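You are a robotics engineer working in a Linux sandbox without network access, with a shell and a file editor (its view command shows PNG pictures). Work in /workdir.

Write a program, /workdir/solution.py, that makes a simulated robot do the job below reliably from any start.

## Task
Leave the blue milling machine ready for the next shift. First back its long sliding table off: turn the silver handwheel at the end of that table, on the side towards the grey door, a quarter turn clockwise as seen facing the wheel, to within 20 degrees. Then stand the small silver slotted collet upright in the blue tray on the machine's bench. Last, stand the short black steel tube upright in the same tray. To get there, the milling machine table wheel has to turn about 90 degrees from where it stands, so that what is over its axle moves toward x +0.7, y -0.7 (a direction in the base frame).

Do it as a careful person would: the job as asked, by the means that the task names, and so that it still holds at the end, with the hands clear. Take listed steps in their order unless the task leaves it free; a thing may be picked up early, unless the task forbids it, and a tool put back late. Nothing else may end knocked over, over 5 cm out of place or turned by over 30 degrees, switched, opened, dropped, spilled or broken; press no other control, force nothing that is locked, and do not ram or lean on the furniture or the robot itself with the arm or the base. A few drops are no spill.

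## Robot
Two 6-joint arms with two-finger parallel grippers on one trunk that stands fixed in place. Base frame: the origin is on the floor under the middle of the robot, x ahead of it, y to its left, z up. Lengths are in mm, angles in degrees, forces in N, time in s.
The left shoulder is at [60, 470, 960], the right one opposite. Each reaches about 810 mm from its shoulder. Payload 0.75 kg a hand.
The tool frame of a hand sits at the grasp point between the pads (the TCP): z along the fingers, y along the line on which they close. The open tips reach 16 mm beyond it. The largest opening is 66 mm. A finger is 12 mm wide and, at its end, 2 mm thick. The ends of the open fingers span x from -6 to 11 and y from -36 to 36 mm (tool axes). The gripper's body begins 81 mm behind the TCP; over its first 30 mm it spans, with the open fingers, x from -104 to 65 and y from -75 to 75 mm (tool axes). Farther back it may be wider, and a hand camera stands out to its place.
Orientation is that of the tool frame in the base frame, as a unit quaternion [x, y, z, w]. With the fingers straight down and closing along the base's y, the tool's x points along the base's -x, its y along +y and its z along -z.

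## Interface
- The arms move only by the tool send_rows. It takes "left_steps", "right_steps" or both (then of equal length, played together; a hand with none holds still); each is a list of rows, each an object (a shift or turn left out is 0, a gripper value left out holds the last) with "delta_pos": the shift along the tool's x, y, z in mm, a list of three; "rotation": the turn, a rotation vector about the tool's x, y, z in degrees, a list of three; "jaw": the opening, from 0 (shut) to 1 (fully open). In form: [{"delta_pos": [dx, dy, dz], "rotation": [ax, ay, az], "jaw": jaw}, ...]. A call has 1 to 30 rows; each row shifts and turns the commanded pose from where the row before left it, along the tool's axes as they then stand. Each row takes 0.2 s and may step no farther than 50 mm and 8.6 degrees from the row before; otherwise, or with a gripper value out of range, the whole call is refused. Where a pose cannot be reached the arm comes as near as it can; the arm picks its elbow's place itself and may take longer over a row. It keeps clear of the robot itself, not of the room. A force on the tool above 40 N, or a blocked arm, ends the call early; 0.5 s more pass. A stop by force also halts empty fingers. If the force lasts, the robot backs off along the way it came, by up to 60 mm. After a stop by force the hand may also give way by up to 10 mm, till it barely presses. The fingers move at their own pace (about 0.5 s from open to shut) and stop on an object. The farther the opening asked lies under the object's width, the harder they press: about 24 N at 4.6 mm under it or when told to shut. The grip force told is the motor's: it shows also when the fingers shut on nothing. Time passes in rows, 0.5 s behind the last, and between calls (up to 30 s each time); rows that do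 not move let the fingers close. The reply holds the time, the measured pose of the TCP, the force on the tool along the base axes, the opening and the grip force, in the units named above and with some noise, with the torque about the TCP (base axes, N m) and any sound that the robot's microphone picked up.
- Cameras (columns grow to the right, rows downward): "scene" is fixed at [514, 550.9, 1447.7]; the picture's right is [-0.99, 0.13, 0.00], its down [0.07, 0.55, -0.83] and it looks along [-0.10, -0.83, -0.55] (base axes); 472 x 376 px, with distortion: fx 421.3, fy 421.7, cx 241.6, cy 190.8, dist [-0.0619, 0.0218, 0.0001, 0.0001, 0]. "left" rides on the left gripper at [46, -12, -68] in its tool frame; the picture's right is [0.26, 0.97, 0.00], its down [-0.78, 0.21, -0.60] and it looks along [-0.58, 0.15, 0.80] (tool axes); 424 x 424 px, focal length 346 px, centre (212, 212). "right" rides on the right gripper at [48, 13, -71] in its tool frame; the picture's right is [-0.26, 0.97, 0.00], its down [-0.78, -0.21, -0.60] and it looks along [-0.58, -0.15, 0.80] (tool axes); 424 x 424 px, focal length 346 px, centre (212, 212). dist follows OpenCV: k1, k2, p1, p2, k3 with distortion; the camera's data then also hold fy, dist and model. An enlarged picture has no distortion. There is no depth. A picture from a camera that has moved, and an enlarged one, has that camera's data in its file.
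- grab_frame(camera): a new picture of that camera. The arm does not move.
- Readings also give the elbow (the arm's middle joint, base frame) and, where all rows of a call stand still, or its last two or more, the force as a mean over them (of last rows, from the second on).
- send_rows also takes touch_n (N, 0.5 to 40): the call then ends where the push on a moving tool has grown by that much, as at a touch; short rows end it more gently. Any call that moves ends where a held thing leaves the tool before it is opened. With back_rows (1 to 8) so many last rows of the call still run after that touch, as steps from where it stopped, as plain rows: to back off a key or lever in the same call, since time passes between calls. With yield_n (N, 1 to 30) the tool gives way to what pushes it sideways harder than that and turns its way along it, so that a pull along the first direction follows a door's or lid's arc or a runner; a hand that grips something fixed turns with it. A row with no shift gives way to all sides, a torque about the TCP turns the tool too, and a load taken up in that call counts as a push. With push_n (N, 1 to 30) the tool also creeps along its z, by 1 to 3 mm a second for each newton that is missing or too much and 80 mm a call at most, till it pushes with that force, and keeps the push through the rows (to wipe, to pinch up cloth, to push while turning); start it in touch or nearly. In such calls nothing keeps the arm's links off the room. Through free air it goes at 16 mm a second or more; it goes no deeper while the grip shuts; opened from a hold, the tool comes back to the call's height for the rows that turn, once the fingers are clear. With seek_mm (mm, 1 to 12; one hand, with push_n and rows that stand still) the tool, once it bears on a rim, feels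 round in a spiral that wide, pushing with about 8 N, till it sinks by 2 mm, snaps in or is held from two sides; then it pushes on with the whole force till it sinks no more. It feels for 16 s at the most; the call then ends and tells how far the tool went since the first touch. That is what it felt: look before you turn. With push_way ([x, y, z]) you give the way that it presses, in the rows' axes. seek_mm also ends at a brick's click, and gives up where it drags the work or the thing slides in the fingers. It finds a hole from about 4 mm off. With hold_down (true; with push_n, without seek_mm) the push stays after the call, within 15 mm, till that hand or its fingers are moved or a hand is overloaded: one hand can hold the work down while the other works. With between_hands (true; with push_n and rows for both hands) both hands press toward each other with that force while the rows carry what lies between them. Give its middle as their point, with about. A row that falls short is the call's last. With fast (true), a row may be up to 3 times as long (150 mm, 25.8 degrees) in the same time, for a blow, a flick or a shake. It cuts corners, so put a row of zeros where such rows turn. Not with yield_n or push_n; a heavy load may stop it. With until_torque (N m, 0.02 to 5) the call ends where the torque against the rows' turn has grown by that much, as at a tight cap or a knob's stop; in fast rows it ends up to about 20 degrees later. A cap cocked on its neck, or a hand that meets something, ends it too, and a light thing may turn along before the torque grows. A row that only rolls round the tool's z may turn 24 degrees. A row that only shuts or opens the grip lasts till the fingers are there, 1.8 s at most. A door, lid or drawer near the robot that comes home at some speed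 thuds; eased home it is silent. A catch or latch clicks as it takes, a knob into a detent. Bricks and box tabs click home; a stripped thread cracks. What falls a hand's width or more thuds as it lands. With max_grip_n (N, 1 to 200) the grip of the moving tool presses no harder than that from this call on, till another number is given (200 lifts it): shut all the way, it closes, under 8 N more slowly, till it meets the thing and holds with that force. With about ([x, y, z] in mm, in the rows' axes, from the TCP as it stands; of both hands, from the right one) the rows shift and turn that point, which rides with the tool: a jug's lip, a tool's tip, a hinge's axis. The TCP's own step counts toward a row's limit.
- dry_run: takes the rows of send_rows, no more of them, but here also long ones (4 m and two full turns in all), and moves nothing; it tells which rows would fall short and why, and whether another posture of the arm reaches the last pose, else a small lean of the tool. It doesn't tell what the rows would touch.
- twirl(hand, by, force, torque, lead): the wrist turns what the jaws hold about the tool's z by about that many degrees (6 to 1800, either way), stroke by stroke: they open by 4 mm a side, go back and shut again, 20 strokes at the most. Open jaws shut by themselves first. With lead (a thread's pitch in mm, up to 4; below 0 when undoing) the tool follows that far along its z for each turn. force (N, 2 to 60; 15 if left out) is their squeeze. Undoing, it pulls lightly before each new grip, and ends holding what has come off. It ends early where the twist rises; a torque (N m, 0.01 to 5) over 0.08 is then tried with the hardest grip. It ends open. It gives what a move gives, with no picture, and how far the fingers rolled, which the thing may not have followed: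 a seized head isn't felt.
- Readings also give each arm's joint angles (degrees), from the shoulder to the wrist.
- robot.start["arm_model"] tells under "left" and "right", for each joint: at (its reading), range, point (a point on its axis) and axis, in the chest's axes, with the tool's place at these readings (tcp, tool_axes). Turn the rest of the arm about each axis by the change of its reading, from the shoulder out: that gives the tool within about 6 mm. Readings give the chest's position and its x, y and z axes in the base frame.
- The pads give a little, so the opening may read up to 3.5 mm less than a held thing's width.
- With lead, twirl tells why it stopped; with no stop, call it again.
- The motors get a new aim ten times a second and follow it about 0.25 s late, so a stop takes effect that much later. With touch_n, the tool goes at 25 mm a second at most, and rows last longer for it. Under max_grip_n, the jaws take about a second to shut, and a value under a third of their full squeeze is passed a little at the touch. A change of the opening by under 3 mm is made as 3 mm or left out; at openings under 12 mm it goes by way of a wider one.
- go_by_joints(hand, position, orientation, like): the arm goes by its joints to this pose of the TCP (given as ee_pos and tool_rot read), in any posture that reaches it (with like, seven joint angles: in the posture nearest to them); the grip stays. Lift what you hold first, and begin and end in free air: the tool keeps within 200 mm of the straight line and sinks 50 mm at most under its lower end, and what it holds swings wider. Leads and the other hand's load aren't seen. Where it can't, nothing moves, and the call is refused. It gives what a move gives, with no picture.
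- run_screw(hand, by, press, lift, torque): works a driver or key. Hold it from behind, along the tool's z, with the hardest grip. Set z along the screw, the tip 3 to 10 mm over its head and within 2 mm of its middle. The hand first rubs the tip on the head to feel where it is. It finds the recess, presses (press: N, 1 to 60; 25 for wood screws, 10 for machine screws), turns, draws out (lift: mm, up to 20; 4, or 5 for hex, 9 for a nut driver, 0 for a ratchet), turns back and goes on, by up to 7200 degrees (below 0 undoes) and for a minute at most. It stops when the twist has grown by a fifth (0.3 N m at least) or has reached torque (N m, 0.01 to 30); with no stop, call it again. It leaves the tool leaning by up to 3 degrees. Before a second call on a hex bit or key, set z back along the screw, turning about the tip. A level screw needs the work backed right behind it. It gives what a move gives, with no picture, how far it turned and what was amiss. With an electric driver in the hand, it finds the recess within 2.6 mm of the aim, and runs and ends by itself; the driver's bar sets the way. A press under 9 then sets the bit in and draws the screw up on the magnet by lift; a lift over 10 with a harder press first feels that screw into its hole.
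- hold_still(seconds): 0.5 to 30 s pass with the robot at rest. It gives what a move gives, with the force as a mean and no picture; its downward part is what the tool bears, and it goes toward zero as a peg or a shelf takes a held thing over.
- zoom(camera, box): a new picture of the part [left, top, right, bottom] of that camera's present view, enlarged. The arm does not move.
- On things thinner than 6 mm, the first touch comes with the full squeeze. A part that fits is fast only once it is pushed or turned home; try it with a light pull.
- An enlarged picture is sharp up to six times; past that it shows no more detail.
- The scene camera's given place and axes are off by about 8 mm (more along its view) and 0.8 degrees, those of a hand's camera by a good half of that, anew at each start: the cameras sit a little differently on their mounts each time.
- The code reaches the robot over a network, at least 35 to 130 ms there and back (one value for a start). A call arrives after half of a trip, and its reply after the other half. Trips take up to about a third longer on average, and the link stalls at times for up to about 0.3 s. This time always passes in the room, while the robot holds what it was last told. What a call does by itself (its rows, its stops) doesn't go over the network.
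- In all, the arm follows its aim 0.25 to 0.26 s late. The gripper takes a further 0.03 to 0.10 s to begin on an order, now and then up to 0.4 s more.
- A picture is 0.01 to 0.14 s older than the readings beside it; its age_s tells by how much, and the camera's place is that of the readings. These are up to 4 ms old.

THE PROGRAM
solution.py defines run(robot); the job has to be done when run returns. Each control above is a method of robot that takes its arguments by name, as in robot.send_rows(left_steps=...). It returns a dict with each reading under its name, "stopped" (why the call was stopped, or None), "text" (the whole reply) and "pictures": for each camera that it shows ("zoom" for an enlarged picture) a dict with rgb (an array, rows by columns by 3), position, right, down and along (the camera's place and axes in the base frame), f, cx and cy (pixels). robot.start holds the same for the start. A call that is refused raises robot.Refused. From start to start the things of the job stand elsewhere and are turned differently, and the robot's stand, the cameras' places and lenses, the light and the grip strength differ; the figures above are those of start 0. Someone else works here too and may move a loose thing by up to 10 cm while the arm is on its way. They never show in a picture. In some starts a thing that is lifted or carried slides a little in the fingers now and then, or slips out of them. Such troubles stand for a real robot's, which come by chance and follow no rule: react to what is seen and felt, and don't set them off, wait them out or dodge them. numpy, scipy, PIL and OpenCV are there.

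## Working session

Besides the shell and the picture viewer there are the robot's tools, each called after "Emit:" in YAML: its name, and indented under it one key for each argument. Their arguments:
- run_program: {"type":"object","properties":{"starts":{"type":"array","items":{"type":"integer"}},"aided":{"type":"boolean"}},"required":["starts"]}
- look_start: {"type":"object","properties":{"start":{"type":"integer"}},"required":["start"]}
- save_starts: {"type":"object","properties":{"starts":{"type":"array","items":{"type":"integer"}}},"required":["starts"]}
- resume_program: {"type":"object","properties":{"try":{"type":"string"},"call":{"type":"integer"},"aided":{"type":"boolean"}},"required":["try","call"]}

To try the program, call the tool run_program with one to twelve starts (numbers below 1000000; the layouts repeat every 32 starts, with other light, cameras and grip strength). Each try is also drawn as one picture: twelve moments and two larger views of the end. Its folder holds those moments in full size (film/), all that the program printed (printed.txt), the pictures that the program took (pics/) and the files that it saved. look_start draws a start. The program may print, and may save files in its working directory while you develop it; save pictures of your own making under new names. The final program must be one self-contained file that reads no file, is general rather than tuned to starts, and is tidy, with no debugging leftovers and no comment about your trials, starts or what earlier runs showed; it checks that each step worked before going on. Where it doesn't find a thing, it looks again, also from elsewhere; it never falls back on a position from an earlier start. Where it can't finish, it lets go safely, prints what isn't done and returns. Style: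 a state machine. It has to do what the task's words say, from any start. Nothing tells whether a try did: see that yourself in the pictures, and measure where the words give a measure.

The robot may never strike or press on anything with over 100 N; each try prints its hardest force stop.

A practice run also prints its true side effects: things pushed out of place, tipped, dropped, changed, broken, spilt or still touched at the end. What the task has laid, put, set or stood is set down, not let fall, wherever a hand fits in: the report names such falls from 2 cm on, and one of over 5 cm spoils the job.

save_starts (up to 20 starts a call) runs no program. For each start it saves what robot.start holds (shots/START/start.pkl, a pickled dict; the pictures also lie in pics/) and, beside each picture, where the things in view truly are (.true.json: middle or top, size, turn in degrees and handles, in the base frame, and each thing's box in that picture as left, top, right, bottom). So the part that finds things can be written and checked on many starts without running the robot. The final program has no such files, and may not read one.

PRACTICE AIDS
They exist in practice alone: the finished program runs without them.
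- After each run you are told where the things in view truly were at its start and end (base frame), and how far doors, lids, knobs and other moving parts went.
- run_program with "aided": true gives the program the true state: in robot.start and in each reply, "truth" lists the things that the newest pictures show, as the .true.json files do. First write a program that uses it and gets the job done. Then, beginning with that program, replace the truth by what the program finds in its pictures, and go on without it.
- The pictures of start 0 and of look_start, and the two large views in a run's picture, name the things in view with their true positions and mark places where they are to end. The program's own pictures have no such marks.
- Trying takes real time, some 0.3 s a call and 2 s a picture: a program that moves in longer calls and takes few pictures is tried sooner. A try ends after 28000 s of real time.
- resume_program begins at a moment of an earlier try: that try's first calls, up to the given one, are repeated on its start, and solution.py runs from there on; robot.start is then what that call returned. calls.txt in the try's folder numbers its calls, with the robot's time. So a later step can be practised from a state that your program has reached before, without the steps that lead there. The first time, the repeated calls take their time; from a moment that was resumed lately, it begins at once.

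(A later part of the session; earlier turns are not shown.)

```bash
cd /workdir/dev; cat p7_plan.py; cat log.py topple.py hookA.py hookB.py
```

```text
# ---------------------------------------------------------------- choosing grips, places and viewpoints

CRANK_HOLD = 63.0                       # where along the crank it is gripped
CRANK_CREEP = 0.12                      # mm that it rolls toward the fingertips for each degree that it turns
LEANS = sorted([*range(10, 71, 5), -30, -40, -50, -60, 80, 90, 110, 135], key=lambda lean: abs(lean - 22))
TRAY_SPOTS = np.array(list(itertools.product(np.linspace(-54, 54, 13), np.linspace(-27, 27, 7), [TRAY_FLOOR])))

Choice = namedtuple("Choice", "cost tool")
Plan = namedtuple("Plan", "cost arm grip pick place")


def approach_opening(thing):
    return 2 * thing.radius + 22


def release_opening(thing):
    return 2 * thing.radius + 14


def all_round(thing, frames, tool):
    """The tool, given in the thing's frame, carried round the thing as it is in each of the frames."""
    turns = np.vstack([turn([end, 0, 0]) @ turn(np.outer(np.arange(48) * 7.5, UP)) for end in thing.ends])
    return (np.reshape(frames, (-1, 1, 4, 4)) @ poses(np.zeros((len(turns), 3)), turns) @ tool).reshape(-1, 4, 4)


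def between_pads(thing, grip):
    """Whether the fingers can be holding a thing that has this frame in the tool's frame."""
    *across, along = place(inverse(grip), PAD)
    return abs(grip[1, 3]) < 5 and abs(grip[1, 2]) < 0.3 and np.hypot(*across) < 18 and abs(along) < thing.height


def aligned(tool, grip, frame):
    """The pose nearest to the tool's in which the gripped thing's middle and axis are those of the frame."""
    axis = (tool @ grip)[:3, 2]
    wanted = frame[:3, 2] * np.sign(axis @ frame[:3, 2])
    axes = turn(unit(np.cross(axis, wanted)) * angle_between(axis, wanted)) @ tool[:3, :3]
    return pose(frame[:3, 3] - axes @ grip[:3, 3], axes)


def grips(thing):
    """Ways to hold the thing, each with how much it is disliked."""
    for shallow, lean in itertools.product((0, 1), LEANS):
        height = (thing.hold + 3 * shallow) * (1 if abs(lean) < 80 else 0.5 if abs(lean) <= 90 else -0.3)
        tool = backed(tool_at(UP * height, aim(0, lean)), 4 * shallow)
        yield inverse(tool), min(((abs(lean) - 22) / 30) ** 2, 4) + 2.5 * shallow


def choose_pick(room, arm, thing, grip, limit=np.inf):
    tools = all_round(thing, room.things[thing], inverse(grip))
    stages = [Stage(arm.joints(stage), approach_opening(thing))
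              for stage in (tools, backed(tools, 20), backed(tools, 40), backed(tools, 70))]
    stages += [Stage(arm.joints(raised(tools, height)), 2 * thing.radius) for height in (20, 45)]
    blind = room.hidden(room.things[thing][:3, 3], carried(backed(tools, 30), [arm.mount[:3, 3]])[:, 0], [thing])
    cost, k = room.cheapest(arm, stages, 2.0 * blind, limit, leave_out=[thing])
    return Choice(cost, tools[k])


def choose_place(room, arm, load, targets, dislikes, limit=np.inf):
    """The best tool pose in which the load rests in one of the target frames."""
    thing, tools = load.thing, all_round(load.thing, targets, inverse(load.grip))
    bias = np.repeat(dislikes, len(tools) // len(targets))
    open_ = bias + arm.strain(arm.joints(tools)) < limit
    if not open_.any():
        return Choice(np.inf, None)
    tools = tools[open_]
    stages = [Stage(arm.joints(tools), release_opening(thing), load)]
    stages += [Stage(arm.joints(backed(tools, back)), release_opening(thing)) for back in (20, 40, 70)]
    stages += [Stage(arm.joints(raised(tools, height)), 2 * thing.radius, load) for height in (25, 55)]
    cost, k = room.cheapest(arm, stages, bias[open_], limit, leave_out=[thing])
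    return Choice(cost, tools[k])


def tray_targets(room, thing):
    """Frames of the thing standing in the tray, and how much each is disliked: the middle is left for the other."""
    frames = [standing(thing, foot) for foot in place(room.tray, TRAY_SPOTS)]
    return np.array(frames), ((np.abs(TRAY_SPOTS[:, 0]) - 32) / 28) ** 2


def bench_targets(room, thing):
    """Frames on the bench from which the thing can be taken anew: standing, or else lying with its top to an arm."""
    frames, dislikes = [], []
    for spot in bench_spots(35):
        foot = place(room.mill, spot)
        if (spot[:2] > BENCH[0, :2] + 55).all() and not room.in_tray(foot):
            arm = min(room.arms, key=lambda arm: np.linalg.norm(foot - arm.shoulder))
            cramped = 4 * np.exp(-room.distance(foot + UP * 30, [thing]) / 60)
            frames += [standing(thing, foot), lying(thing, foot, arm.azimuth(foot) + 180)]
            dislikes += [cramped, cramped + 8]
    return np.array(frames), np.array(dislikes)


def plan_move(room, thing, targets, dislikes):
    """The best way to pick the thing up and rest it in one of the target frames, or None."""
    best = Plan(np.inf, None, None, None, None)
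    for (grip, dislike), arm in itertools.product(grips(thing), room.arms):
        pick = choose_pick(room, arm, thing, grip, best.cost - dislike)
        cost = dislike + pick.cost
        if cost < best.cost:
            put = choose_place(room, arm, Load(thing, grip), targets, dislikes, best.cost - cost)
            if cost + put.cost < best.cost:
                best = Plan(cost + put.cost, arm, grip, pick.tool, put.tool)
    return best if best.arm else None


def choose_vantage(room, arm, point, distance, side, load=None, leave_out=()):
    """A tool pose from which the hand's camera sees the point, as nearly as may be from the given side."""
    sidelong, pitch, farther, row = np.array(list(itertools.product(
        range(-60, 61, 10), range(-30, 81, 10), (1.0, 1.3, 1.7), (-0.3,) if load else (-0.2, 0.2)))).T
    axes = link_axes(arm.azimuth(point) + sidelong, pitch - 90)
    rays = (axes @ unit(arm.mount[:3, 2] + row[:, None] * arm.mount[:3, 1])[..., None])[..., 0]
    eyes = point - rays * distance * farther[:, None]
    tools = poses(eyes - axes @ arm.mount[:3, 3], axes)
    bias = 8 * (1 + rays @ unit(side)) + 4 * (farther - 1) + 3 * row + 8 * room.hidden(point, eyes, leave_out)
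    cost, k = room.cheapest(arm, [Stage(arm.joints(tools), FULL_OPENING, load)], bias, travelling=True)
    return Choice(cost, tools[k])


def crank_point(room, angle):
    return place(room.mill @ wheel_frame(angle), (CRANK_ARM, 0, CRANK_HOLD))


def crank_paths(room, arm, joints, angles):
    """For postures that hold the crank at the first angle, those that hold it at each of the angles.

    Elbow and forearm keep still: a nearly straight elbow that folds makes the arm feel a force that is not there.
    """
    moving, axle = [0, 1, 4, 5], room.mill[:3, 1]

    def held(postures, creep):
        tools = arm.forward(postures)[0] @ arm.error
        return np.c_[carried(tools, [PAD + UP * creep])[:, 0], 100 * tools[:, :3, 1] @ axle]

    start, paths = held(joints, 0), [joints]
    for angle in angles[1:]:
        joints, creep = joints.copy(), CRANK_CREEP * abs(angle - angles[0])
        wanted = start + np.r_[crank_point(room, angle) - crank_point(room, angles[0]), 0]
        for _ in range(4):
            now = held(joints, creep)
            slopes = np.stack([held(joints + 0.1 * np.eye(6)[k], creep) - now for k in moving], axis=2) / 0.1
            joints[:, moving] += np.clip(np.linalg.pinv(slopes) @ (wanted - now)[..., None], -12, 12)[..., 0]
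        joints[np.linalg.norm(held(joints, creep) - wanted, axis=1) > 1, 2] = 0
        paths.append(joints)
    return np.array(paths)


def plan_stroke(room, arms, end):
    """The arm and the tool pose at the crank that best take it on to the angle."""
    point, axle, options = crank_point(room, room.crank), room.mill[:3, 1], []
    for arm in arms:
        tools = []
        for sidelong, pitch, flip in itertools.product(range(-45, 46, 5), range(30, 116, 5), (1, -1)):
            along = aim(arm.azimuth(point) + sidelong, pitch)[:, 2]
            across = unit(np.cross(axle, along)) * flip
            tools.append(tool_at(point, np.c_[np.cross(across, along), across, along]))
        tools = np.array(tools)
        tools = tools[np.isfinite(arm.strain(arm.joints(tools)))]
        if len(tools):
            paths = crank_paths(room, arm, arm.joints(tools), np.linspace(room.crank, end, 4))
            ends = arm.forward(paths[-1])[0] @ arm.error
            stages = [*paths, arm.joints(backed(tools, 60)), arm.joints(backed(ends, 60))]
            bias = 2 * (tools[:, :3, 2] @ axle) ** 2 + 3 * (tools[:, :3, 0] @ axle > 0) + (paths[0, :, 3] / 80) ** 2
            cost, k = room.cheapest(arm, [Stage(joints, FULL_OPENING) for joints in stages], bias,
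                                    leave_out=["crank"], travelling=True)
            options.append((cost, arm, tools[k]))
    cost, arm, hold = min(options, key=lambda option: option[0], default=(np.inf, None, None))
    if not np.isfinite(cost):
        raise Setback("no arm can hold the crank through its turn")
    return arm, hold


import time, pickle
np.set_printoptions(suppress=True,precision=1,linewidth=220)
_LOG=open('log.txt','w'); _N=[0]; _TRUTH={}; _T0=time.process_time()
def _p(*a): print(*a,file=_LOG,flush=True)
_send=Arm.send
def _s2(self,rows,**k):
    r=_send(self,rows,**k); now=[t.get('now') for t in r.get('truth',[]) if 'table wheel' in t['name']]
    for t in r.get('truth',[]): _TRUTH[t['name']]=t
    notes=[l[:110] for l in r['text'].split('\n') if not l.startswith(('time','left_','right_','chest','right joints','left joints','stops so far'))]
    _p('      t',r['time'],self.side[0],len(rows),'at',self.tool[:3,3],'q',self.posture.round(),'lead',self.solve(self.command)[0]-self.posture,'F',np.round(r[self.side+'_ft_force']),self.opening,r[self.side+'_grasp_force'],now or '',notes or '')
    if r['stopped']: print('  stop:',r['time'],r['stopped'][:70],self.posture.round())
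    return r
Arm.send=_s2
def _draw(view,model,fit,name,prior=None):
    im=cv2.resize(((view.rgb/255.)**.75*255).astype(np.uint8),None,fx=1.5,fy=1.5,interpolation=cv2.INTER_CUBIC)
    col=[(255,60,60),(255,255,0),(0,255,255),(0,255,0)]
    if fit.pose is not None:
        _,px,n,k,_=view.project(model,fit.pose,fit.camera)
        for p,kk in zip(px,k): cv2.circle(im,tuple(np.round(((p+.5)*1.5-.5)*8).astype(int).tolist()),7,col[kk],-1,cv2.LINE_AA,3)
    _N[0]+=1; cv2.putText(im,'%d %s %.2f/%.2f'%(_N[0],name,fit.score,fit.share),(3,15),0,.55,(255,255,0),1,cv2.LINE_AA)
    cv2.imwrite('f%03d.jpg'%_N[0],im[...,::-1],[1,85])
_track,_search=track,search
def track(view,model,frames,reach,*a,**k):
    f=_track(view,model,frames,reach,*a,**k); _draw(view,model,f,model.__name__)
    _CASES.append(('track',_N[0],view.pic,view.camera,view.pivot,model.__name__,frames[0],reach,f))
    if f.pose is None: _p('    #%d track'%_N[0],model.__name__,'none'); return f
    d=f.camera@inverse(view.camera)
    _p('    #%d track'%_N[0],model.__name__,'%.2f/%.2f'%(f.score,f.share),'at',f.pose[:3,3],'moved',(f.pose-frames[0])[:3,3],turn_of(f.pose[:3,:3]@frames[0][:3,:3].T),'hand',place(d,view.pivot)-view.pivot,turn_of(d[:3,:3])); return f
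def search(view,model,*a,**k):
    f=_search(view,model,*a,**k); _draw(view,model,f,model.__name__)
    _CASES.append(('search',_N[0],view.pic,view.camera,view.pivot,model.__name__,None,None,f))
    _p('    #%d search'%_N[0],model.__name__,'%.2f/%.2f'%(f.score,f.share),'' if f.pose is None else (f.pose[:3,3],f.pose[:3,2].round(2))); return f
_CASES=[]
_vi=View.__init__
def _vi2(self,picture,*a,**k): _vi(self,picture,*a,**k); self.pic=picture
View.__init__=_vi2
_fw=find_wheel
def find_wheel(view,mill,angles,reach):
    global track
    t=track; track=_track
    f=_fw(view,mill,angles,reach); track=t; _draw(view,wheel_edges,f,'wheel')
    _CASES.append(('wheel',_N[0],view.pic,view.camera,view.pivot,'wheel',mill,reach,f))
    if f.pose is None: _p('    #%d wheel none'%_N[0]); return f
    d=f.camera@inverse(view.camera)
    _p('    #%d wheel %.2f/%.2f angle %.1f'%(_N[0],f.score,f.share,crank_angle(mill,f.pose)),'moved',(f.pose-mill@HUB)[:3,3],'hand',place(d,view.pivot)-view.pivot,turn_of(d[:3,:3])); return f
_fm=find_mill
def find_mill(view,*a):
    f=_fm(view,*a); _draw(view,mill_edges,f,'mill'); _p('    #%d mill %.2f/%.2f'%(_N[0],f.score,f.share)); return f
_cm=Arm.calibrate_mount
def _cm2(self,p):
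    _cm(self,p); _p('    mount',self.side,len(self.finger_pictures),(inverse(self.given_mount)@self.mount)[:3,3])
Arm.calibrate_mount=_cm2
def _wrap(name):
    f=getattr(Job,name)
    def g(self):
        a=self.arm; _p(name.upper(),'cpu %.0f'%(time.process_time()-_T0),'err',a.error[:3,3],turn_of(a.error[:3,:3]))
        try: r=f(self)
        except Setback as e: _p('  SETBACK',e); raise
        if name=='find_mill': _p('  mill',self.room.mill[:3,3],heading(self.room.mill[:3,0]))
        if name=='plan': _p('  plan %.1f'%self.move.cost,self.arm.side,'lean %.0f'%angle_between(-self.move.pick[:3,2],UP),self.arm.joints(self.move.pick),self.arm.joints(self.move.place))
        return r
    setattr(Job,name,g)
for _s in State:
    if _s is not State.DONE: _wrap(_s.name.lower())
def run(robot):
    j=Job(robot)
    try: j.run()
    finally:
        r=j.room
        print('end: setbacks',sum(j.setbacks.values()),'cpu %.0f'%(time.process_time()-_T0),{t.name:f[:3,3].round() for t,f in r.things.items()})
        pickle.dump([c[:-1]+(tuple(c[-1]),) for c in _CASES if KEEP],open('cases.pkl','wb'))
KEEP=True


_TOPPLED=set()
def _topple(name):
    f=getattr(Job,name)
    def g(self):
        if self.thing not in _TOPPLED:
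            _TOPPLED.add(self.thing); a=self.arm
            for sign in (1,-1):
                goal=a.tool@pose(PAD)@pose(axes=turn([0,sign*42,0]))@pose(-PAD)
                if name=='carry': goal=raised(goal,-15)
                if np.isfinite(a.strain(a.joints(goal)))[0] and self.room.clearance(a,a.joints(goal),40,leave_out=[self.thing])[0]>0:
                    a.glide(goal); break
            else: print('hook: no tilt')
            a.set_jaws(2*self.thing.radius+12); print('hook: dropped',self.thing.name)
            self.check_hold()
        return f(self)
    setattr(Job,name,g)
_topple('carry')
_topple('set_down')
```

```bash
cd /workdir/dev; cat p8_job.py
```

```text
# ---------------------------------------------------------------- the job, as a state machine

WHEEL_TURN = -90.0                      # clockwise as seen facing the wheel
WHEEL_TOLERANCE, LONGEST_STROKE = 7.0, 54.0
CRANK_SQUEEZE = 12.0
THINGS = (COLLET, TUBE)                 # in the order in which they go into the tray
STEPS = ("turn the wheel", "stand the collet in the tray", "stand the tube in the tray", "see that both stand")
AHEAD = np.array(list(itertools.product(range(400, 851, 90), range(-500, 201, 100), (850, 1050))), float)
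MILL_SEEN, SEEN, FOUND = 0.33, 0.4, 0.52    # least scores: of the mill, of what is expected, of what is searched for
MOST_SETBACKS = 8                       # for one step of the job

State = enum.Enum("State", "PARK FIND_MILL READ_WHEEL GRIP_CRANK TURN_CRANK SURVEY PLAN APPROACH GRASP CARRY SET_DOWN "
                           "RELEASE CHECK RECOVER PUT_ASIDE PUT_DOWN WITHDRAW REPORT DONE")
WAY_OUT = {State.PUT_ASIDE: State.PUT_DOWN, State.PUT_DOWN: State.REPORT, State.WITHDRAW: State.REPORT}


class Job:
    """Each state is the method of its name and returns the next state.

    A Setback leads to RECOVER, and after too many of them to PUT_ASIDE, which begins the way out.
    """

    def __init__(self, robot):
        self.robot = robot
        self.arms = [Arm(robot, "right"), Arm(robot, "left")]
        self.room = Room(self.arms)
        self.overview = View(robot.start["pictures"]["scene"])
        self.step = 0                   # how many of the STEPS are done
        self.setbacks = Counter()
        self.in_doubt = False           # whether what is in the tray has to be looked at again
        self.crank_start = self.stroke_end = self.move = self.load = self.target = None

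    def run(self):
        state = State.PARK
        while state is not State.DONE:
            try:
                state = getattr(self, state.name.lower())()
            except (Setback, self.robot.Refused) as trouble:
                print("%s: %s" % (state.name, trouble))
                self.setbacks[self.step] += 1
                state = WAY_OUT.get(state, State.RECOVER if self.tries <= MOST_SETBACKS else State.PUT_ASIDE)

    @property
    def tries(self):
        return self.setbacks[self.step]

    @property
    def thing(self):
        return THINGS[self.step - 1]

    # ---- moving

    def use(self, arm):
        if arm is not self.arm:
            self.rest(self.arm)
            self.arm = arm

    def travel(self, arm, goal):
        for _ in range(4):
            if gap(arm.tool, goal) < 8 and np.linalg.norm(turn_of(goal[:3, :3].T @ arm.tool[:3, :3])) < 3:
                return
            if self.room.mill is None:
                path = arm.swing(arm.posture, arm.joints(goal)[0])
            else:
                path = self.room.route(arm, goal, self.load if arm is self.arm else None)
            if path is None:
                raise Setback("there is no clear way for the %s arm" % arm.side)
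            stopped = arm.play(path)
            self.check_hold()
            if not stopped:
                return
            if arm.posture[2] > 45:
                break
        raise Setback("the %s arm was stopped on its way" % arm.side)

    def settle(self, goal, tolerance):
        """Goes straight to the goal and corrects until the tool is there."""
        for _ in range(4):
            if gap(self.arm.tool, goal) < tolerance:
                return
            self.arm.glide(goal)
            self.check_hold()
        if gap(self.arm.tool, goal) > tolerance + 6:
            raise Setback("the %s hand stays %.0f mm from its aim" % (self.arm.side, gap(self.arm.tool, goal)))

    def lower(self, tool, deepest):
        """Goes down from the tool pose until the hand stays behind its aim because the load is borne."""
        for depth in np.arange(1, deepest, 4):
            goal = raised(tool, -depth)
            stopped = self.arm.glide(goal, 4, learn=False)
            self.check_hold()
            if not stopped and depth > 1 and self.arm.tool[2, 3] - goal[2, 3] > 5:
                return
        raise Setback("the %s does not come to rest" % self.load.thing.name)

    def let_go(self, opening):
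        """Opens the fingers that far if they grip something, draws them back unless they are clear, and opens them."""
        arm, self.load = self.arm, None
        if arm.gripping:
            arm.relax()
            arm.set_jaws(opening)
        if self.room.clearance(arm, arm.posture[None], FULL_OPENING, travelling=True)[0] < MARGIN:
            self.settle(backed(arm.tool, 65), 10)
        if arm.opening < FULL_OPENING - 3:
            arm.set_jaws(FULL_OPENING)

    def rest(self, arm):
        """Draws the arm in to its shoulder, out of the scene camera's way."""
        work = AHEAD if self.room.mill is None else place(self.room.mill, [*bench_spots(60), HUB[:3, 3]])
        tools = [arm.drawn_in(azimuth, 0) for azimuth in (arm.first_azimuth, arm.first_azimuth / 2, 0)]
        hidden = [arm.body(arm.joints(tool)).hides(work, self.overview.camera[:3, 3]).mean() for tool in tools]
        self.travel(arm, tools[np.argmin(np.round(hidden, 1))])

    def check_hold(self):
        if self.load and not self.arm.gripping:
            thing, self.load = self.load.thing, None
            self.room.things[thing] = standing(thing, np.r_[self.arm.tool[:2, 3], BENCH_Z])
            raise Setback("the %s has left the fingers" % thing.name)

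    # ---- looking

    def scene_view(self, point=None):
        """The scene camera's view, enlarged round the point if one is given."""
        if point is None:
            picture = self.robot.grab_frame(camera="scene")["pictures"]["scene"]
        else:
            size, seen_at = self.overview.size, place(inverse(self.room.scene_error), point)
            half = size / size[1] * min(110 * self.overview.scale(seen_at), size[1] / 4)
            middle = np.clip(self.overview.pixels(seen_at), half, size - half)
            box = [int(round(edge)) for edge in (*(middle - half), *(middle + half))]
            picture = self.robot.zoom(camera="scene", box=box)["pictures"]["zoom"]
        arms = [(np.eye(4), [arm.body() for arm in self.arms])]
        return View(picture, self.room.scene_error @ given_camera(picture), arms)

    def hand_view(self):
        view = self.arm.view(self.arm.picture())
        if self.load:
            self.room.things[self.load.thing] = self.arm.tool @ self.load.grip
        return view

    def vantage(self, arm, point, distance, side, leave_out=()):
        """Where to look at the point from; after each setback it is another place."""
        elsewhere = turn(UP * 110 * self.tries) @ [0.4 * (self.tries > 0), 0, 0]
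        return choose_vantage(self.room, arm, point, distance, unit(side) + elsewhere, self.load, leave_out)

    def go_to_see(self, point, distance, side, leave_out=()):
        vantage = self.vantage(self.arm, point, distance, side, leave_out)
        if not np.isfinite(vantage.cost):
            raise Setback("the %s hand cannot get a view of that place" % self.arm.side)
        self.travel(self.arm, vantage.tool)

    def adopt(self, view, fit, frame):
        """Learns where the hand is, and shifts the whole room, from the fit of something expected in the frame."""
        self.arm.adopt(fit.camera)
        view.move_to(fit.camera)
        self.room.shift(pose((fit.pose - frame)[:3, 3]))

    def sight_wheel(self, reach, span):
        """Finds the wheel again, and its crank within `span` degrees of where it was."""
        room, view = self.room, self.hand_view()
        last = room.crank or 0.0
        fit = find_wheel(view, room.mill, last + np.arange(-span, span + 1, 5), reach)
        if fit.score < SEEN:
            raise Setback("the wheel is not where it was")
        room.crank = last + (crank_angle(room.mill, fit.pose) - last + 180) % 360 - 180
        self.adopt(view, fit, room.mill @ HUB)

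    def sight_thing(self, view, thing, reach):
        frame = self.room.things[thing]
        fallen = 4 * (abs(frame[2, 2]) < 0.9)
        fit = track(view.behind(self.room.screens([thing])), thing.edges, spun(thing, frame), reach,
                    (reach / 4, reach / 4, 0, fallen, fallen, 6), HAND_CAMERA_SD)
        if fit.score < SEEN:
            raise Setback("the %s is not where it was" % thing.name)
        self.adopt(view, fit, frame)
        self.room.things[thing] = fit.pose

    def sight_tray(self, view, reach):
        """The fit of the tray in the hand's view; only a good one is taken over."""
        fit = track(view.behind(self.room.screens(["tray"])), tray_edges, [self.room.tray], reach,
                    (reach / 4, reach / 4, 0, 0, 0, 0), HAND_CAMERA_SD, 0.12)
        if fit.score >= SEEN:
            self.adopt(view, fit, self.room.tray)
        return fit

    def sight_load(self, view):
        """Measures how the thing sits in the fingers, in which it may have slid or swung, unless its foot is hidden."""
        thing, tool = self.load.thing, self.arm.tool
        frames = spun(thing, tool @ self.load.grip)
        if self.room.hidden(frames[0][:3, 3] - UP * (thing.height / 2 - 2), view.camera[None, :3, 3], [thing]).any():
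            return
        unmoved = view.behind([]).fit(thing.edges, frames[0], (0.5,) * 6, reaches=(2, 2))
        fit = track(view, thing.edges, frames, 10, (4, 4, 4, 6, 6, 6))
        if fit.score < FOUND or not between_pads(thing, inverse(tool) @ fit.pose):
            frames = [nudged(frame, spin=tool[:3, 1] * swing) for frame in frames for swing in range(-72, 73, 12)]
            fit = track(view, thing.edges, frames, 18, (8, 8, 8, 6, 6, 6))
        if fit.score >= max(FOUND, unmoved.score + 0.06) and between_pads(thing, inverse(tool) @ fit.pose):
            self.load = Load(thing, inverse(tool) @ fit.pose)

    def sight_load_from_afar(self):
        """Learns where the hand is from where the scene camera sees its load, if it does."""
        arm, thing, frame = self.arm, self.load.thing, self.arm.tool @ self.load.grip
        view = self.scene_view(frame[:3, 3]).behind(self.room.screens([thing]))
        fit = track(view, thing.edges, spun(thing, frame), 14, (5, 5, 3, 2, 2, 6))
        if fit.score >= FOUND:
            arm.adopt(pose((fit.pose - frame)[:3, 3]) @ arm.tool @ arm.mount)

    def bench_views(self, missing, guesses):
        """Views of the bench for as long as they are asked for: from the scene camera, then from the hand.

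        They go first to the best guesses for what is still missing, and to where it was last.
        """
        def points():
            for what in list(missing):
                for frame in (guesses[what].pose, self.room.things.get(what)):
                    if what in missing and frame is not None:
                        yield frame[:3, 3]
            yield from place(self.room.mill, bench_spots(150))

        yield self.scene_view()
        yield from map(self.scene_view, points())
        for point in points():
            if np.isfinite(self.vantage(self.arm, point, 270, UP, missing).cost):
                self.go_to_see(point, 270, UP, missing)
                yield self.hand_view()

    # ---- states: getting ready

    def park(self):
        for arm in self.arms:
            arm.view(self.robot.start["pictures"][arm.side])
            self.rest(arm)
            arm.view(arm.picture())
        return State.FIND_MILL

    def find_mill(self):
        """Looks for the mill with the scene camera; after a setback also with a hand, each time another way."""
        room, view, shoulders = self.room, self.scene_view(), [arm.shoulder for arm in self.arms]
        fit = find_mill(view, shoulders, SCENE_CAMERA_SD)
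        if fit.score >= MILL_SEEN:
            room.scene_error = fit.camera @ inverse(view.camera) @ room.scene_error
        elif self.tries:
            self.use(self.arms[self.tries // 5])
            self.travel(self.arm, self.arm.drawn_in(self.arm.azimuth(AHEAD.mean(0)) + 20 * (self.tries % 3 - 1), 35))
            fit = find_mill(self.hand_view(), shoulders, HAND_CAMERA_SD)
        if fit.score < MILL_SEEN:
            raise Setback("the milling machine is not to be seen")
        room.mill = fit.pose
        return State.READ_WHEEL

    # ---- states: the wheel

    def read_wheel(self):
        """Reads the crank's angle, which counts only if it agrees with where the crank was left."""
        room, expected = self.room, self.room.crank
        hub, front = place(room.mill, HUB[:3, 3] - [0, 30, 0]), room.mill[:3, :3] @ [-0.4, -1, 0.4]
        self.use(min(self.arms, key=lambda arm: self.vantage(arm, hub, 230, front).cost))
        self.go_to_see(hub, 230, front)
        self.sight_wheel(45, 180)
        if expected is not None and abs(room.crank - expected) > 15:
            raise Setback("the crank is not where it was")
        left = WHEEL_TURN if self.crank_start is None else self.crank_start + WHEEL_TURN - room.crank
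        if abs(left) < WHEEL_TOLERANCE + self.tries:
            self.step += 1
            return State.SURVEY
        self.stroke_end = room.crank + left / np.ceil(abs(left) / LONGEST_STROKE)
        return State.GRIP_CRANK

    def grip_crank(self):
        room, expected = self.room, self.room.crank
        arm, hold = plan_stroke(room, self.arms, self.stroke_end)
        self.use(arm)
        self.travel(arm, backed(hold, 60))
        self.sight_wheel(35, 60)
        if abs(room.crank - expected) > 15:
            raise Setback("the crank is not where it was")
        if self.crank_start is None:
            self.crank_start = (room.crank + expected) / 2
        hold = plan_stroke(room, [arm], self.stroke_end)[1]
        self.travel(arm, backed(hold, 60))
        self.settle(backed(hold, 25), 6)
        offset = hold[:3, 3] - crank_point(room, room.crank)
        self.sight_wheel(10, 5)
        self.settle(pose(crank_point(room, room.crank) + offset, hold[:3, :3]), 3)
        arm.set_jaws(0, CRANK_SQUEEZE)
        if not CRANK_RADIUS < arm.opening < 2.5 * CRANK_RADIUS:
            raise Setback("the fingers missed the crank")
        return State.TURN_CRANK

    def turn_crank(self):
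        """Takes the crank round in short moves, leaning on it the more the farther it has trailed."""
        room, arm = self.room, self.arm
        angles = np.linspace(room.crank, self.stroke_end, int(abs(self.stroke_end - room.crank) / 1.5) + 2)
        whole = crank_paths(room, arm, arm.posture[None], angles)[:, 0]
        pads = carried(arm.forward(whole)[0] @ arm.error, [PAD])[:, 0]
        done, push, brace = 0, 6.0, 0.1
        for _ in range(14):
            ahead = min(done + 8, len(angles) - 1)
            path = crank_paths(room, arm, arm.posture[None], np.linspace(angles[done], angles[ahead], 4))[1:, 0]
            if min(whole[:, 2].min(), path[:, 2].min()) < 1:
                raise Setback("the hand cannot follow the crank from this grip")
            way = unit(crank_point(room, angles[ahead]) - crank_point(room, angles[done]))
            stopped = arm.play(path - [0, 0, brace, 0, 0, 0], push * arm.leaning(path[-1], way), learn=False)
            done = np.argmin(np.linalg.norm(pads - place(arm.tool, PAD), axis=1))
            room.crank = angles[done]
            if done >= len(angles) - 3 or not arm.gripping:
                break
            if stopped:
                brace += 0.25
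            else:
                push = np.clip(push + 0.7 * (ahead - done) * np.linalg.norm(pads[1] - pads[0]), 0, 35)
        self.let_go(FULL_OPENING)
        if done < len(angles) / 2:
            raise Setback("the wheel did not follow the hand")
        return State.READ_WHEEL

    # ---- states: the loose things

    def survey(self):
        """Finds the tray, the things that are still to be moved and, when in doubt, those already in the tray."""
        room = self.room
        missing = ["tray", *([] if self.load else THINGS if self.in_doubt else THINGS[self.step - 1:])]
        guesses = dict.fromkeys(missing, NO_FIT)
        if not self.load:
            self.rest(self.arm)
        for view in self.bench_views(missing, guesses):
            for what in list(missing):
                view.behind(room.screens(missing))
                if what == "tray":
                    fit = find_tray(view, room.mill)
                else:
                    fit = find_thing(view, what, place(room.mill, bench_spots(70)), FOUND)
                guesses[what] = best_fit([guesses[what], fit])
                if fit.score >= FOUND:
                    room.put(what, fit.pose, view.camera[:3, 3])
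                    missing.remove(what)
            if not missing:
                break
        if "tray" in missing:
            raise Setback("the tray is not to be found")
        if self.load:
            return State.CARRY
        for k, thing in enumerate(THINGS):
            if thing not in missing and not room.stands_in_tray(thing):
                self.step = min(self.step, k + 1)
        self.in_doubt = bool(missing)
        if self.step > len(THINGS) and not missing:
            self.step += 1
            return State.WITHDRAW
        if self.step > len(THINGS) or self.thing in missing:
            raise Setback("the %s is not to be found" % missing[-1].name)
        return State.PLAN

    def plan(self):
        room, thing = self.room, self.thing
        self.move = plan_move(room, thing, *tray_targets(room, thing)) \
            or plan_move(room, thing, *bench_targets(room, thing))
        if self.move is None:
            raise Setback("no arm can take the %s" % thing.name)
        self.use(self.move.arm)
        return State.APPROACH

    def pick_pose(self):
        return aligned(self.move.pick, self.move.grip, self.room.things[self.thing])

    def approach(self):
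        thing, middle = self.thing, self.room.things[self.thing][:3, 3]
        self.go_to_see(middle, 200, unit(place(self.move.pick, self.arm.mount[:3, 3]) - middle) + UP, [thing])
        self.sight_thing(self.hand_view(), thing, 36)
        pick = choose_pick(self.room, self.arm, thing, self.move.grip)
        if not np.isfinite(pick.cost):
            raise Setback("the %s cannot be taken as planned" % thing.name)
        self.move = self.move._replace(pick=pick.tool)
        return State.GRASP

    def grasp(self):
        thing, arm = self.thing, self.arm
        self.travel(arm, backed(self.pick_pose(), 70))
        arm.set_jaws(approach_opening(thing))
        self.sight_thing(self.hand_view(), thing, 18)
        for back, tolerance in ((32, 3), (0, 2)):
            self.settle(backed(self.pick_pose(), back), tolerance)
            self.sight_thing(self.hand_view(), thing, 8)
        self.settle(self.pick_pose(), 2.5)
        grip = inverse(arm.tool) @ self.room.things[thing]
        arm.set_jaws(0)
        if not -6 < arm.opening - 2 * thing.radius < 4:
            raise Setback("the fingers missed the middle of the %s" % thing.name)
        self.load = Load(thing, nudged(grip, (0, -grip[1, 3], 0)))
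        self.settle(raised(arm.tool, 45), 10)
        return State.CARRY

    def carry(self):
        room, thing = self.room, self.thing
        self.sight_load(self.hand_view())
        for targets in (tray_targets, bench_targets):
            choice = choose_place(room, self.arm, self.load, *targets(room, thing))
            if np.isfinite(choice.cost):
                self.move = self.move._replace(place=choice.tool)
                self.target = inverse(room.mill) @ choice.tool @ self.load.grip
                self.travel(self.arm, raised(choice.tool, 55))
                return State.SET_DOWN
        raise Setback("the %s cannot be set down from this grip" % thing.name)

    def place_pose(self):
        return aligned(self.move.place, self.load.grip, self.room.mill @ self.target)

    def set_down(self):
        room, grip = self.room, self.load.grip
        view = self.scene_view().behind(room.screens(["tray", self.thing]))
        from_afar = track(view, tray_edges, [room.tray], 5, (3, 3, 1, 0, 0, 2), least_share=0.25)
        if from_afar is not NO_FIT and (from_afar.score < SEEN or gap(from_afar.pose, room.tray) > 6):
            raise Setback("the tray is not where it was")
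        for height, reach in ((28, 18), (8, 9), (0, 6)):
            view = self.hand_view()
            from_near = self.sight_tray(view, reach)
            self.sight_load(view)
            if gap(grip, self.load.grip) > 5 or angle_between(grip[:3, 2], self.load.grip[:3, 2]) > 9:
                raise Setback("the %s has slid in the fingers" % self.thing.name)
            if from_near.score < SEEN and from_near.share > 0.25 and from_afar is NO_FIT:
                raise Setback("the tray is not where it was")
            if from_near.score < SEEN and height:
                self.sight_load_from_afar()
            if height:
                self.settle(raised(self.place_pose(), height), 2.5)
        self.lower(self.place_pose(), 26)
        return State.RELEASE

    def release(self):
        room, thing, view = self.room, self.thing, self.hand_view()
        self.sight_tray(view, 6)
        self.sight_load(view)
        frame, target = self.arm.tool @ self.load.grip, room.mill @ self.target
        if frame[2, 3] - target[2, 3] > 17 or angle_between(frame[:3, 2], target[:3, 2]) > 13:
            raise Setback("the %s does not rest on its foot" % thing.name)
        room.things[thing] = pose((*frame[:2, 3], target[2, 3]), target[:3, :3])
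        self.step += 1
        self.let_go(release_opening(thing))
        return State.CHECK

    def check(self):
        """Sees from above whether the things that were let go of stand in the tray."""
        for thing in THINGS[:self.step - 1]:
            self.go_to_see(self.room.things[thing][:3, 3], 230, UP, [thing])
            view = self.hand_view()
            self.sight_tray(view, 22)
            self.sight_thing(view, thing, 18)
            if not self.room.stands_in_tray(thing):
                raise Setback("the %s does not stand in the tray" % thing.name)
        if self.step <= len(THINGS):
            return State.SURVEY
        self.step += 1
        return State.WITHDRAW

    # ---- states: trouble, and the way out

    def recover(self):
        arm = self.arm
        arm.forget_lag()
        if self.room.mill is None:
            return State.FIND_MILL
        self.in_doubt = True
        if self.load:
            self.settle(raised(arm.tool, max(BENCH_Z + 85 - arm.tool[2, 3], 0)), 10)
        elif arm.opening < FULL_OPENING - 3:
            self.let_go(arm.opening + 16)
        return State.SURVEY if self.step else State.READ_WHEEL

    def put_aside(self):
        """Takes a load that is still held to a free place on the bench."""
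        if self.load:
            choice = choose_place(self.room, self.arm, self.load, *bench_targets(self.room, self.load.thing))
            if np.isfinite(choice.cost):
                self.travel(self.arm, raised(choice.tool, 25))
        return State.PUT_DOWN

    def put_down(self):
        if self.load:
            self.lower(self.arm.tool, self.arm.tool[2, 3] - BENCH_Z + 15)
        return State.WITHDRAW

    def withdraw(self):
        if self.arm.opening < FULL_OPENING - 3:
            self.let_go(self.arm.opening + 16)
        self.rest(self.arm)
        return State.REPORT

    def report(self):
        if self.step < len(STEPS):
            print("Not done: %s." % "; ".join(STEPS[self.step:]))
        else:
            print("Done: the wheel is turned by %.0f degrees, and the collet and the tube stand in the tray."
                  % (self.crank_start - self.room.crank))
        return State.DONE


def run(robot):
    Job(robot).run()
```

```bash
cd /workdir/dev; cat t8.py; cat dbg.py; ls ../shots | head -50; cat ../tools/ft.py
```

```text
import os; os.environ['OMP_NUM_THREADS']=os.environ['OPENBLAS_NUM_THREADS']='1'
from dbg import *
import time,types
globals().update(load('p1_geom','p2_vision','p3_models','p4_find','p5_arm','p6_room','p7_plan')); cv2.setNumThreads(1)
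np.set_printoptions(precision=0)
def setup(s):
    st=pickle.load(open(f'../shots/{s}/start.pkl','rb')); T=true_poses(s); rb=types.SimpleNamespace(start=st)
    R,L=Arm(rb,'right'),Arm(rb,'left'); room=Room([R,L]); room.mill=T['mill']; room.tray=T['tray']; room.tray[2,3]=850; room.things={COLLET:T['collet'],TUBE:T['tube']}; room.crank=-124.6
    L.reading=pose((160,285,1100),aim(-61,0)); R.reading=pose((224,-339,1100),aim(38,0))
    return room,R,L
def one(s):
    room,R,L=setup(s); t0=time.time(); out='%d'%s
    if 'w' in sys.argv[1]:
      for k in range(2):
        arm,hold=plan_stroke(room,room.crank-45); g=pose(crank_point(room,room.crank))@hold; q=crank_paths(room,arm,arm.joints(g),np.linspace(room.crank,room.crank-45,4))[:,0]
        out+=' %s %s %s cl%.0f t%.1f'%(arm.side[0],q[0],q[-1],room.clearance(arm,q,66,leave_out=['crank']).min(),time.time()-t0); room.crank-=45
    room.crank=-214.6
    if 't' in sys.argv[1]:
      for th in (COLLET,TUBE):
        t0=time.time(); p=plan_move(room,th,*tray_targets(room,th))
        if p is None: out+='\n    %s NONE'%th.name; continue
        a=p.arm; ld=Load(th,p.grip); end=p.place@p.grip
        out+='\n    %s %.1f %s lean %.0f/%.0f pick %s cl%.0f place %s cl%.0f at %s t%.1f'%(th.name,p.cost,a.side[0],angle_between(-p.pick[:3,2],UP),np.linalg.norm(p.grip[:3,3]),a.joints(p.pick)[0,2:],room.clearance(a,a.joints(p.pick),approach_opening(th),leave_out=[th])[0],a.joints(p.place)[0,2:],room.clearance(a,a.joints(p.place),release_opening(th),ld)[0],place(inverse(room.tray),end[:3,3])[:2],time.time()-t0)
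        room.things[th]=end
    return out
if __name__=='__main__':
    import multiprocessing as mp
    with mp.get_context('fork').Pool(2) as p:
        for o in p.imap(one,[int(a) for a in sys.argv[2:]] or range(32)): print(o,flush=True)
import sys,pickle,json,glob,os
import numpy as np, cv2
np.set_printoptions(suppress=True,linewidth=200,precision=2)
def load(*parts):
    g={}
    exec(compile(''.join(open('/workdir/dev/'+p+'.py').read() for p in parts),'parts','exec'),g); return g
def draw(view,items,scale=2,gamma=.75,crop=None):
    im=cv2.resize(((view.rgb/255.)**gamma*255).astype(np.uint8),None,fx=scale,fy=scale,interpolation=cv2.INTER_CUBIC)
    col=[(255,60,60),(255,255,0),(0,255,255),(0,255,0)]
    for model,frame,cam in items:
        _,px,n,k,_=view.project(model,frame,cam if cam is not None else view.camera)
        for p,kk in zip(px,k): cv2.circle(im,tuple(np.round(((p+.5)*scale-.5)*8).astype(int).tolist()),8,col[kk],-1,cv2.LINE_AA,3)
    return im
def label(im,t): cv2.putText(im,t,(3,13),0,.45,(255,255,0),1,cv2.LINE_AA); return im
def tile(ims,cols,path='/workdir/view/t.png'):
    h=max(i.shape[0] for i in ims);w=max(i.shape[1] for i in ims); M=np.zeros((h*((len(ims)+cols-1)//cols),w*cols,3),np.uint8)
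    for k,i in enumerate(ims): M[h*(k//cols):h*(k//cols)+i.shape[0],w*(k%cols):w*(k%cols)+i.shape[1]]=i
    cv2.imwrite(path,M[...,::-1])
def truth(s):
    T={}
    for ss in (s%32,s%32+32):
      for c in ['scene','left','right']:
        f=f'/workdir/shots/{ss}/pics/000_{c}.true.json'
        if os.path.exists(f):
            for t in json.load(open(f))['things']: T.setdefault(t['name'],t)
    return T
def true_poses(s):
    from scipy.spatial.transform import Rotation as R
    T=truth(s); w=T['milling machine table wheel']
    def P(at,yaw):
        M=np.eye(4);M[:3,:3]=R.from_euler('z',yaw,degrees=True).as_matrix();M[:3,3]=at;return M
    o=dict(mill=P([w['pivot'][0],w['pivot'][1],0],np.degrees(np.arctan2(w['axis'][1],w['axis'][0]))-90))
    tr=T['out tray']; o['tray']=P([tr['top'][0],tr['top'][1],tr['top'][2]-4],tr['yaw'])
    o['collet']=P(T['collet']['centre'],T['collet']['yaw']); o['tube']=P(T['steel spacer']['centre'],0)
    return o
0
1
10
11
12
13
14
15
16
17
18
19
2
20
21
22
23
24
25
26
27
28
29
3
30
31
32
33
34
35
36
37
38
39
4
5
6
7
8
9
import sys,cv2,numpy as np
d=sys.argv[1]; ns=[int(a) for a in sys.argv[2:]]
ims=[cv2.imread(f'/workdir/runs/{d}/f{n:03d}.jpg') for n in ns]; ims=[i for i in ims if i is not None]
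cols=2 if len(ims)<=4 else 3 if len(ims)<=9 else 4
sc=1 if len(ims)<=4 else .85 if len(ims)<=9 else .66
ims=[cv2.resize(i,None,fx=sc,fy=sc,interpolation=cv2.INTER_AREA) for i in ims]
h=max(i.shape[0] for i in ims);w=max(i.shape[1] for i in ims); M=np.zeros((h*((len(ims)+cols-1)//cols),w*cols,3),np.uint8)
for k,i in enumerate(ims): M[h*(k//cols):h*(k//cols)+i.shape[0],w*(k%cols):w*(k%cols)+i.shape[1]]=i
cv2.imwrite('/workdir/view/t.png',M)
```

```bash
cd /workdir/runs; ls | tail -8; for d in 019_*; do echo "== $d"; cat $d/printed.txt | cut -c1-160; done
```

```text
018_start27
018_start28
018_start29
018_start31
019_start13
019_start24
019_start31
019_start6
== 019_start13
hook: dropped collet
CARRY: the collet has left the fingers
RECOVER: the right arm cannot go there on a straight line
RECOVER: the right arm cannot go there on a straight line
RECOVER: the right arm cannot go there on a straight line
RECOVER: the right arm cannot go there on a straight line
RECOVER: the right arm cannot go there on a straight line
RECOVER: the right arm cannot go there on a straight line
RECOVER: the right arm cannot go there on a straight line
RECOVER: the right arm cannot go there on a straight line
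WITHDRAW: the right arm cannot go there on a straight line
Not done: stand the collet in the tray; stand the tube in the tray; see that both stand.
end: setbacks 10 cpu 21 {'tube': array([471., -35., 880.]), 'collet': array([344., -56., 867.])}
== 019_start24
hook: dropped collet
CARRY: the collet has left the fingers
  stop: 142.9 stopped in row 4 (right hand): the force on the tool passed its limit  [ 35.  40.  69.  42.  84. -10.]
  stop: 144.2 stopped in row 4 (right hand): the force on the tool passed its limit  [ 35.  41.  69.  42.  83. -10.]
GRASP: the right hand stays 21 mm from its aim
  stop: 173.1 stopped in row 3 (right hand): the force on the tool passed its limit  [36. 41. 68. 40. 83. -7.]
GRASP: the right hand stays 15 mm from its aim
  stop: 204.9 stopped in row 4 (right hand): the force on the tool passed its limit  [36. 40. 68. 41. 84. -7.]
  stop: 207.9 stopped in row 4 (right hand): the force on the tool passed its limit  [36. 40. 68. 41. 84. -7.]
GRASP: the right hand stays 20 mm from its aim
  stop: 237.0 stopped in row 4 (right hand): the force on the tool passed its limit  [35. 39. 66. 42. 86. -8.]
  stop: 238.4 stopped in row 4 (right hand): the force on the tool passed its limit  [35. 39. 67. 42. 86. -8.]
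GRASP: the right hand stays 22 mm from its aim
  stop: 266.9 stopped in row 4 (right hand): the force on the tool passed its limit  [36. 40. 67. 40. 84. -7.]
  stop: 268.3 stopped in row 4 (right hand): the force on the tool passed its limit  [36. 40. 67. 40. 84. -7.]
GRASP: the right hand stays 21 mm from its aim
  stop: 299.1 stopped in row 4 (right hand): the force on the tool passed its limit  [ 35.  43.  72.  42.  79. -10.]
  stop: 300.6 stopped in row 4 (right hand): the force on the tool passed its limit  [35. 43. 72. 42. 79. -9.]
GRASP: the right hand stays 23 mm from its aim
APPROACH: the collet cannot be taken as planned
  stop: 344.9 stopped in row 4 (right hand): the force on the tool passed its limit  [35. 40. 67. 40. 85. -7.]
  stop: 346.2 stopped in row 4 (right hand): the force on the tool passed its limit  [35. 40. 67. 40. 85. -7.]
GRASP: the right hand stays 22 mm from its aim
Not done: stand the collet in the tray; stand the tube in the tray; see that both stand.
end: setbacks 9 cpu 73 {'tube': array([363., -53., 880.]), 'collet': array([320., -98., 862.])}
== 019_start31
READ_WHEEL: the crank is not where it was
GRASP: the collet is not where it was
hook: dropped collet
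CARRY: the collet has left the fingers
APPROACH: the collet is not where it was
hook: dropped tube
CARRY: the tube has left the fingers
APPROACH: the tube cannot be taken as planned
SURVEY: the tube is not to be found
GRASP: the tube is not where it was
PLAN: no arm can take the tube
PLAN: no arm can take the tube
PLAN: no arm can take the tube
PLAN: no arm can take the tube
PLAN: no arm can take the tube
Not done: stand the tube in the tray; see that both stand.
end: setbacks 13 cpu 158 {'tube': array([376., -39., 871.]), 'collet': array([ 536., -162.,  872.])}
== 019_start6
hook: no tilt
hook: dropped collet
CARRY: the collet has left the fingers
PLAN: no arm can take the collet
PLAN: no arm can take the collet
PLAN: no arm can take the collet
APPROACH: the collet is not where it was
PLAN: no arm can take the collet
PLAN: no arm can take the collet
PLAN: no arm can take the collet
PLAN: no arm can take the collet
Not done: stand the collet in the tray; stand the tube in the tray; see that both stand.
end: setbacks 9 cpu 63 {'tube': array([449., -27., 880.]), 'collet': array([470.,  11., 862.])}
```

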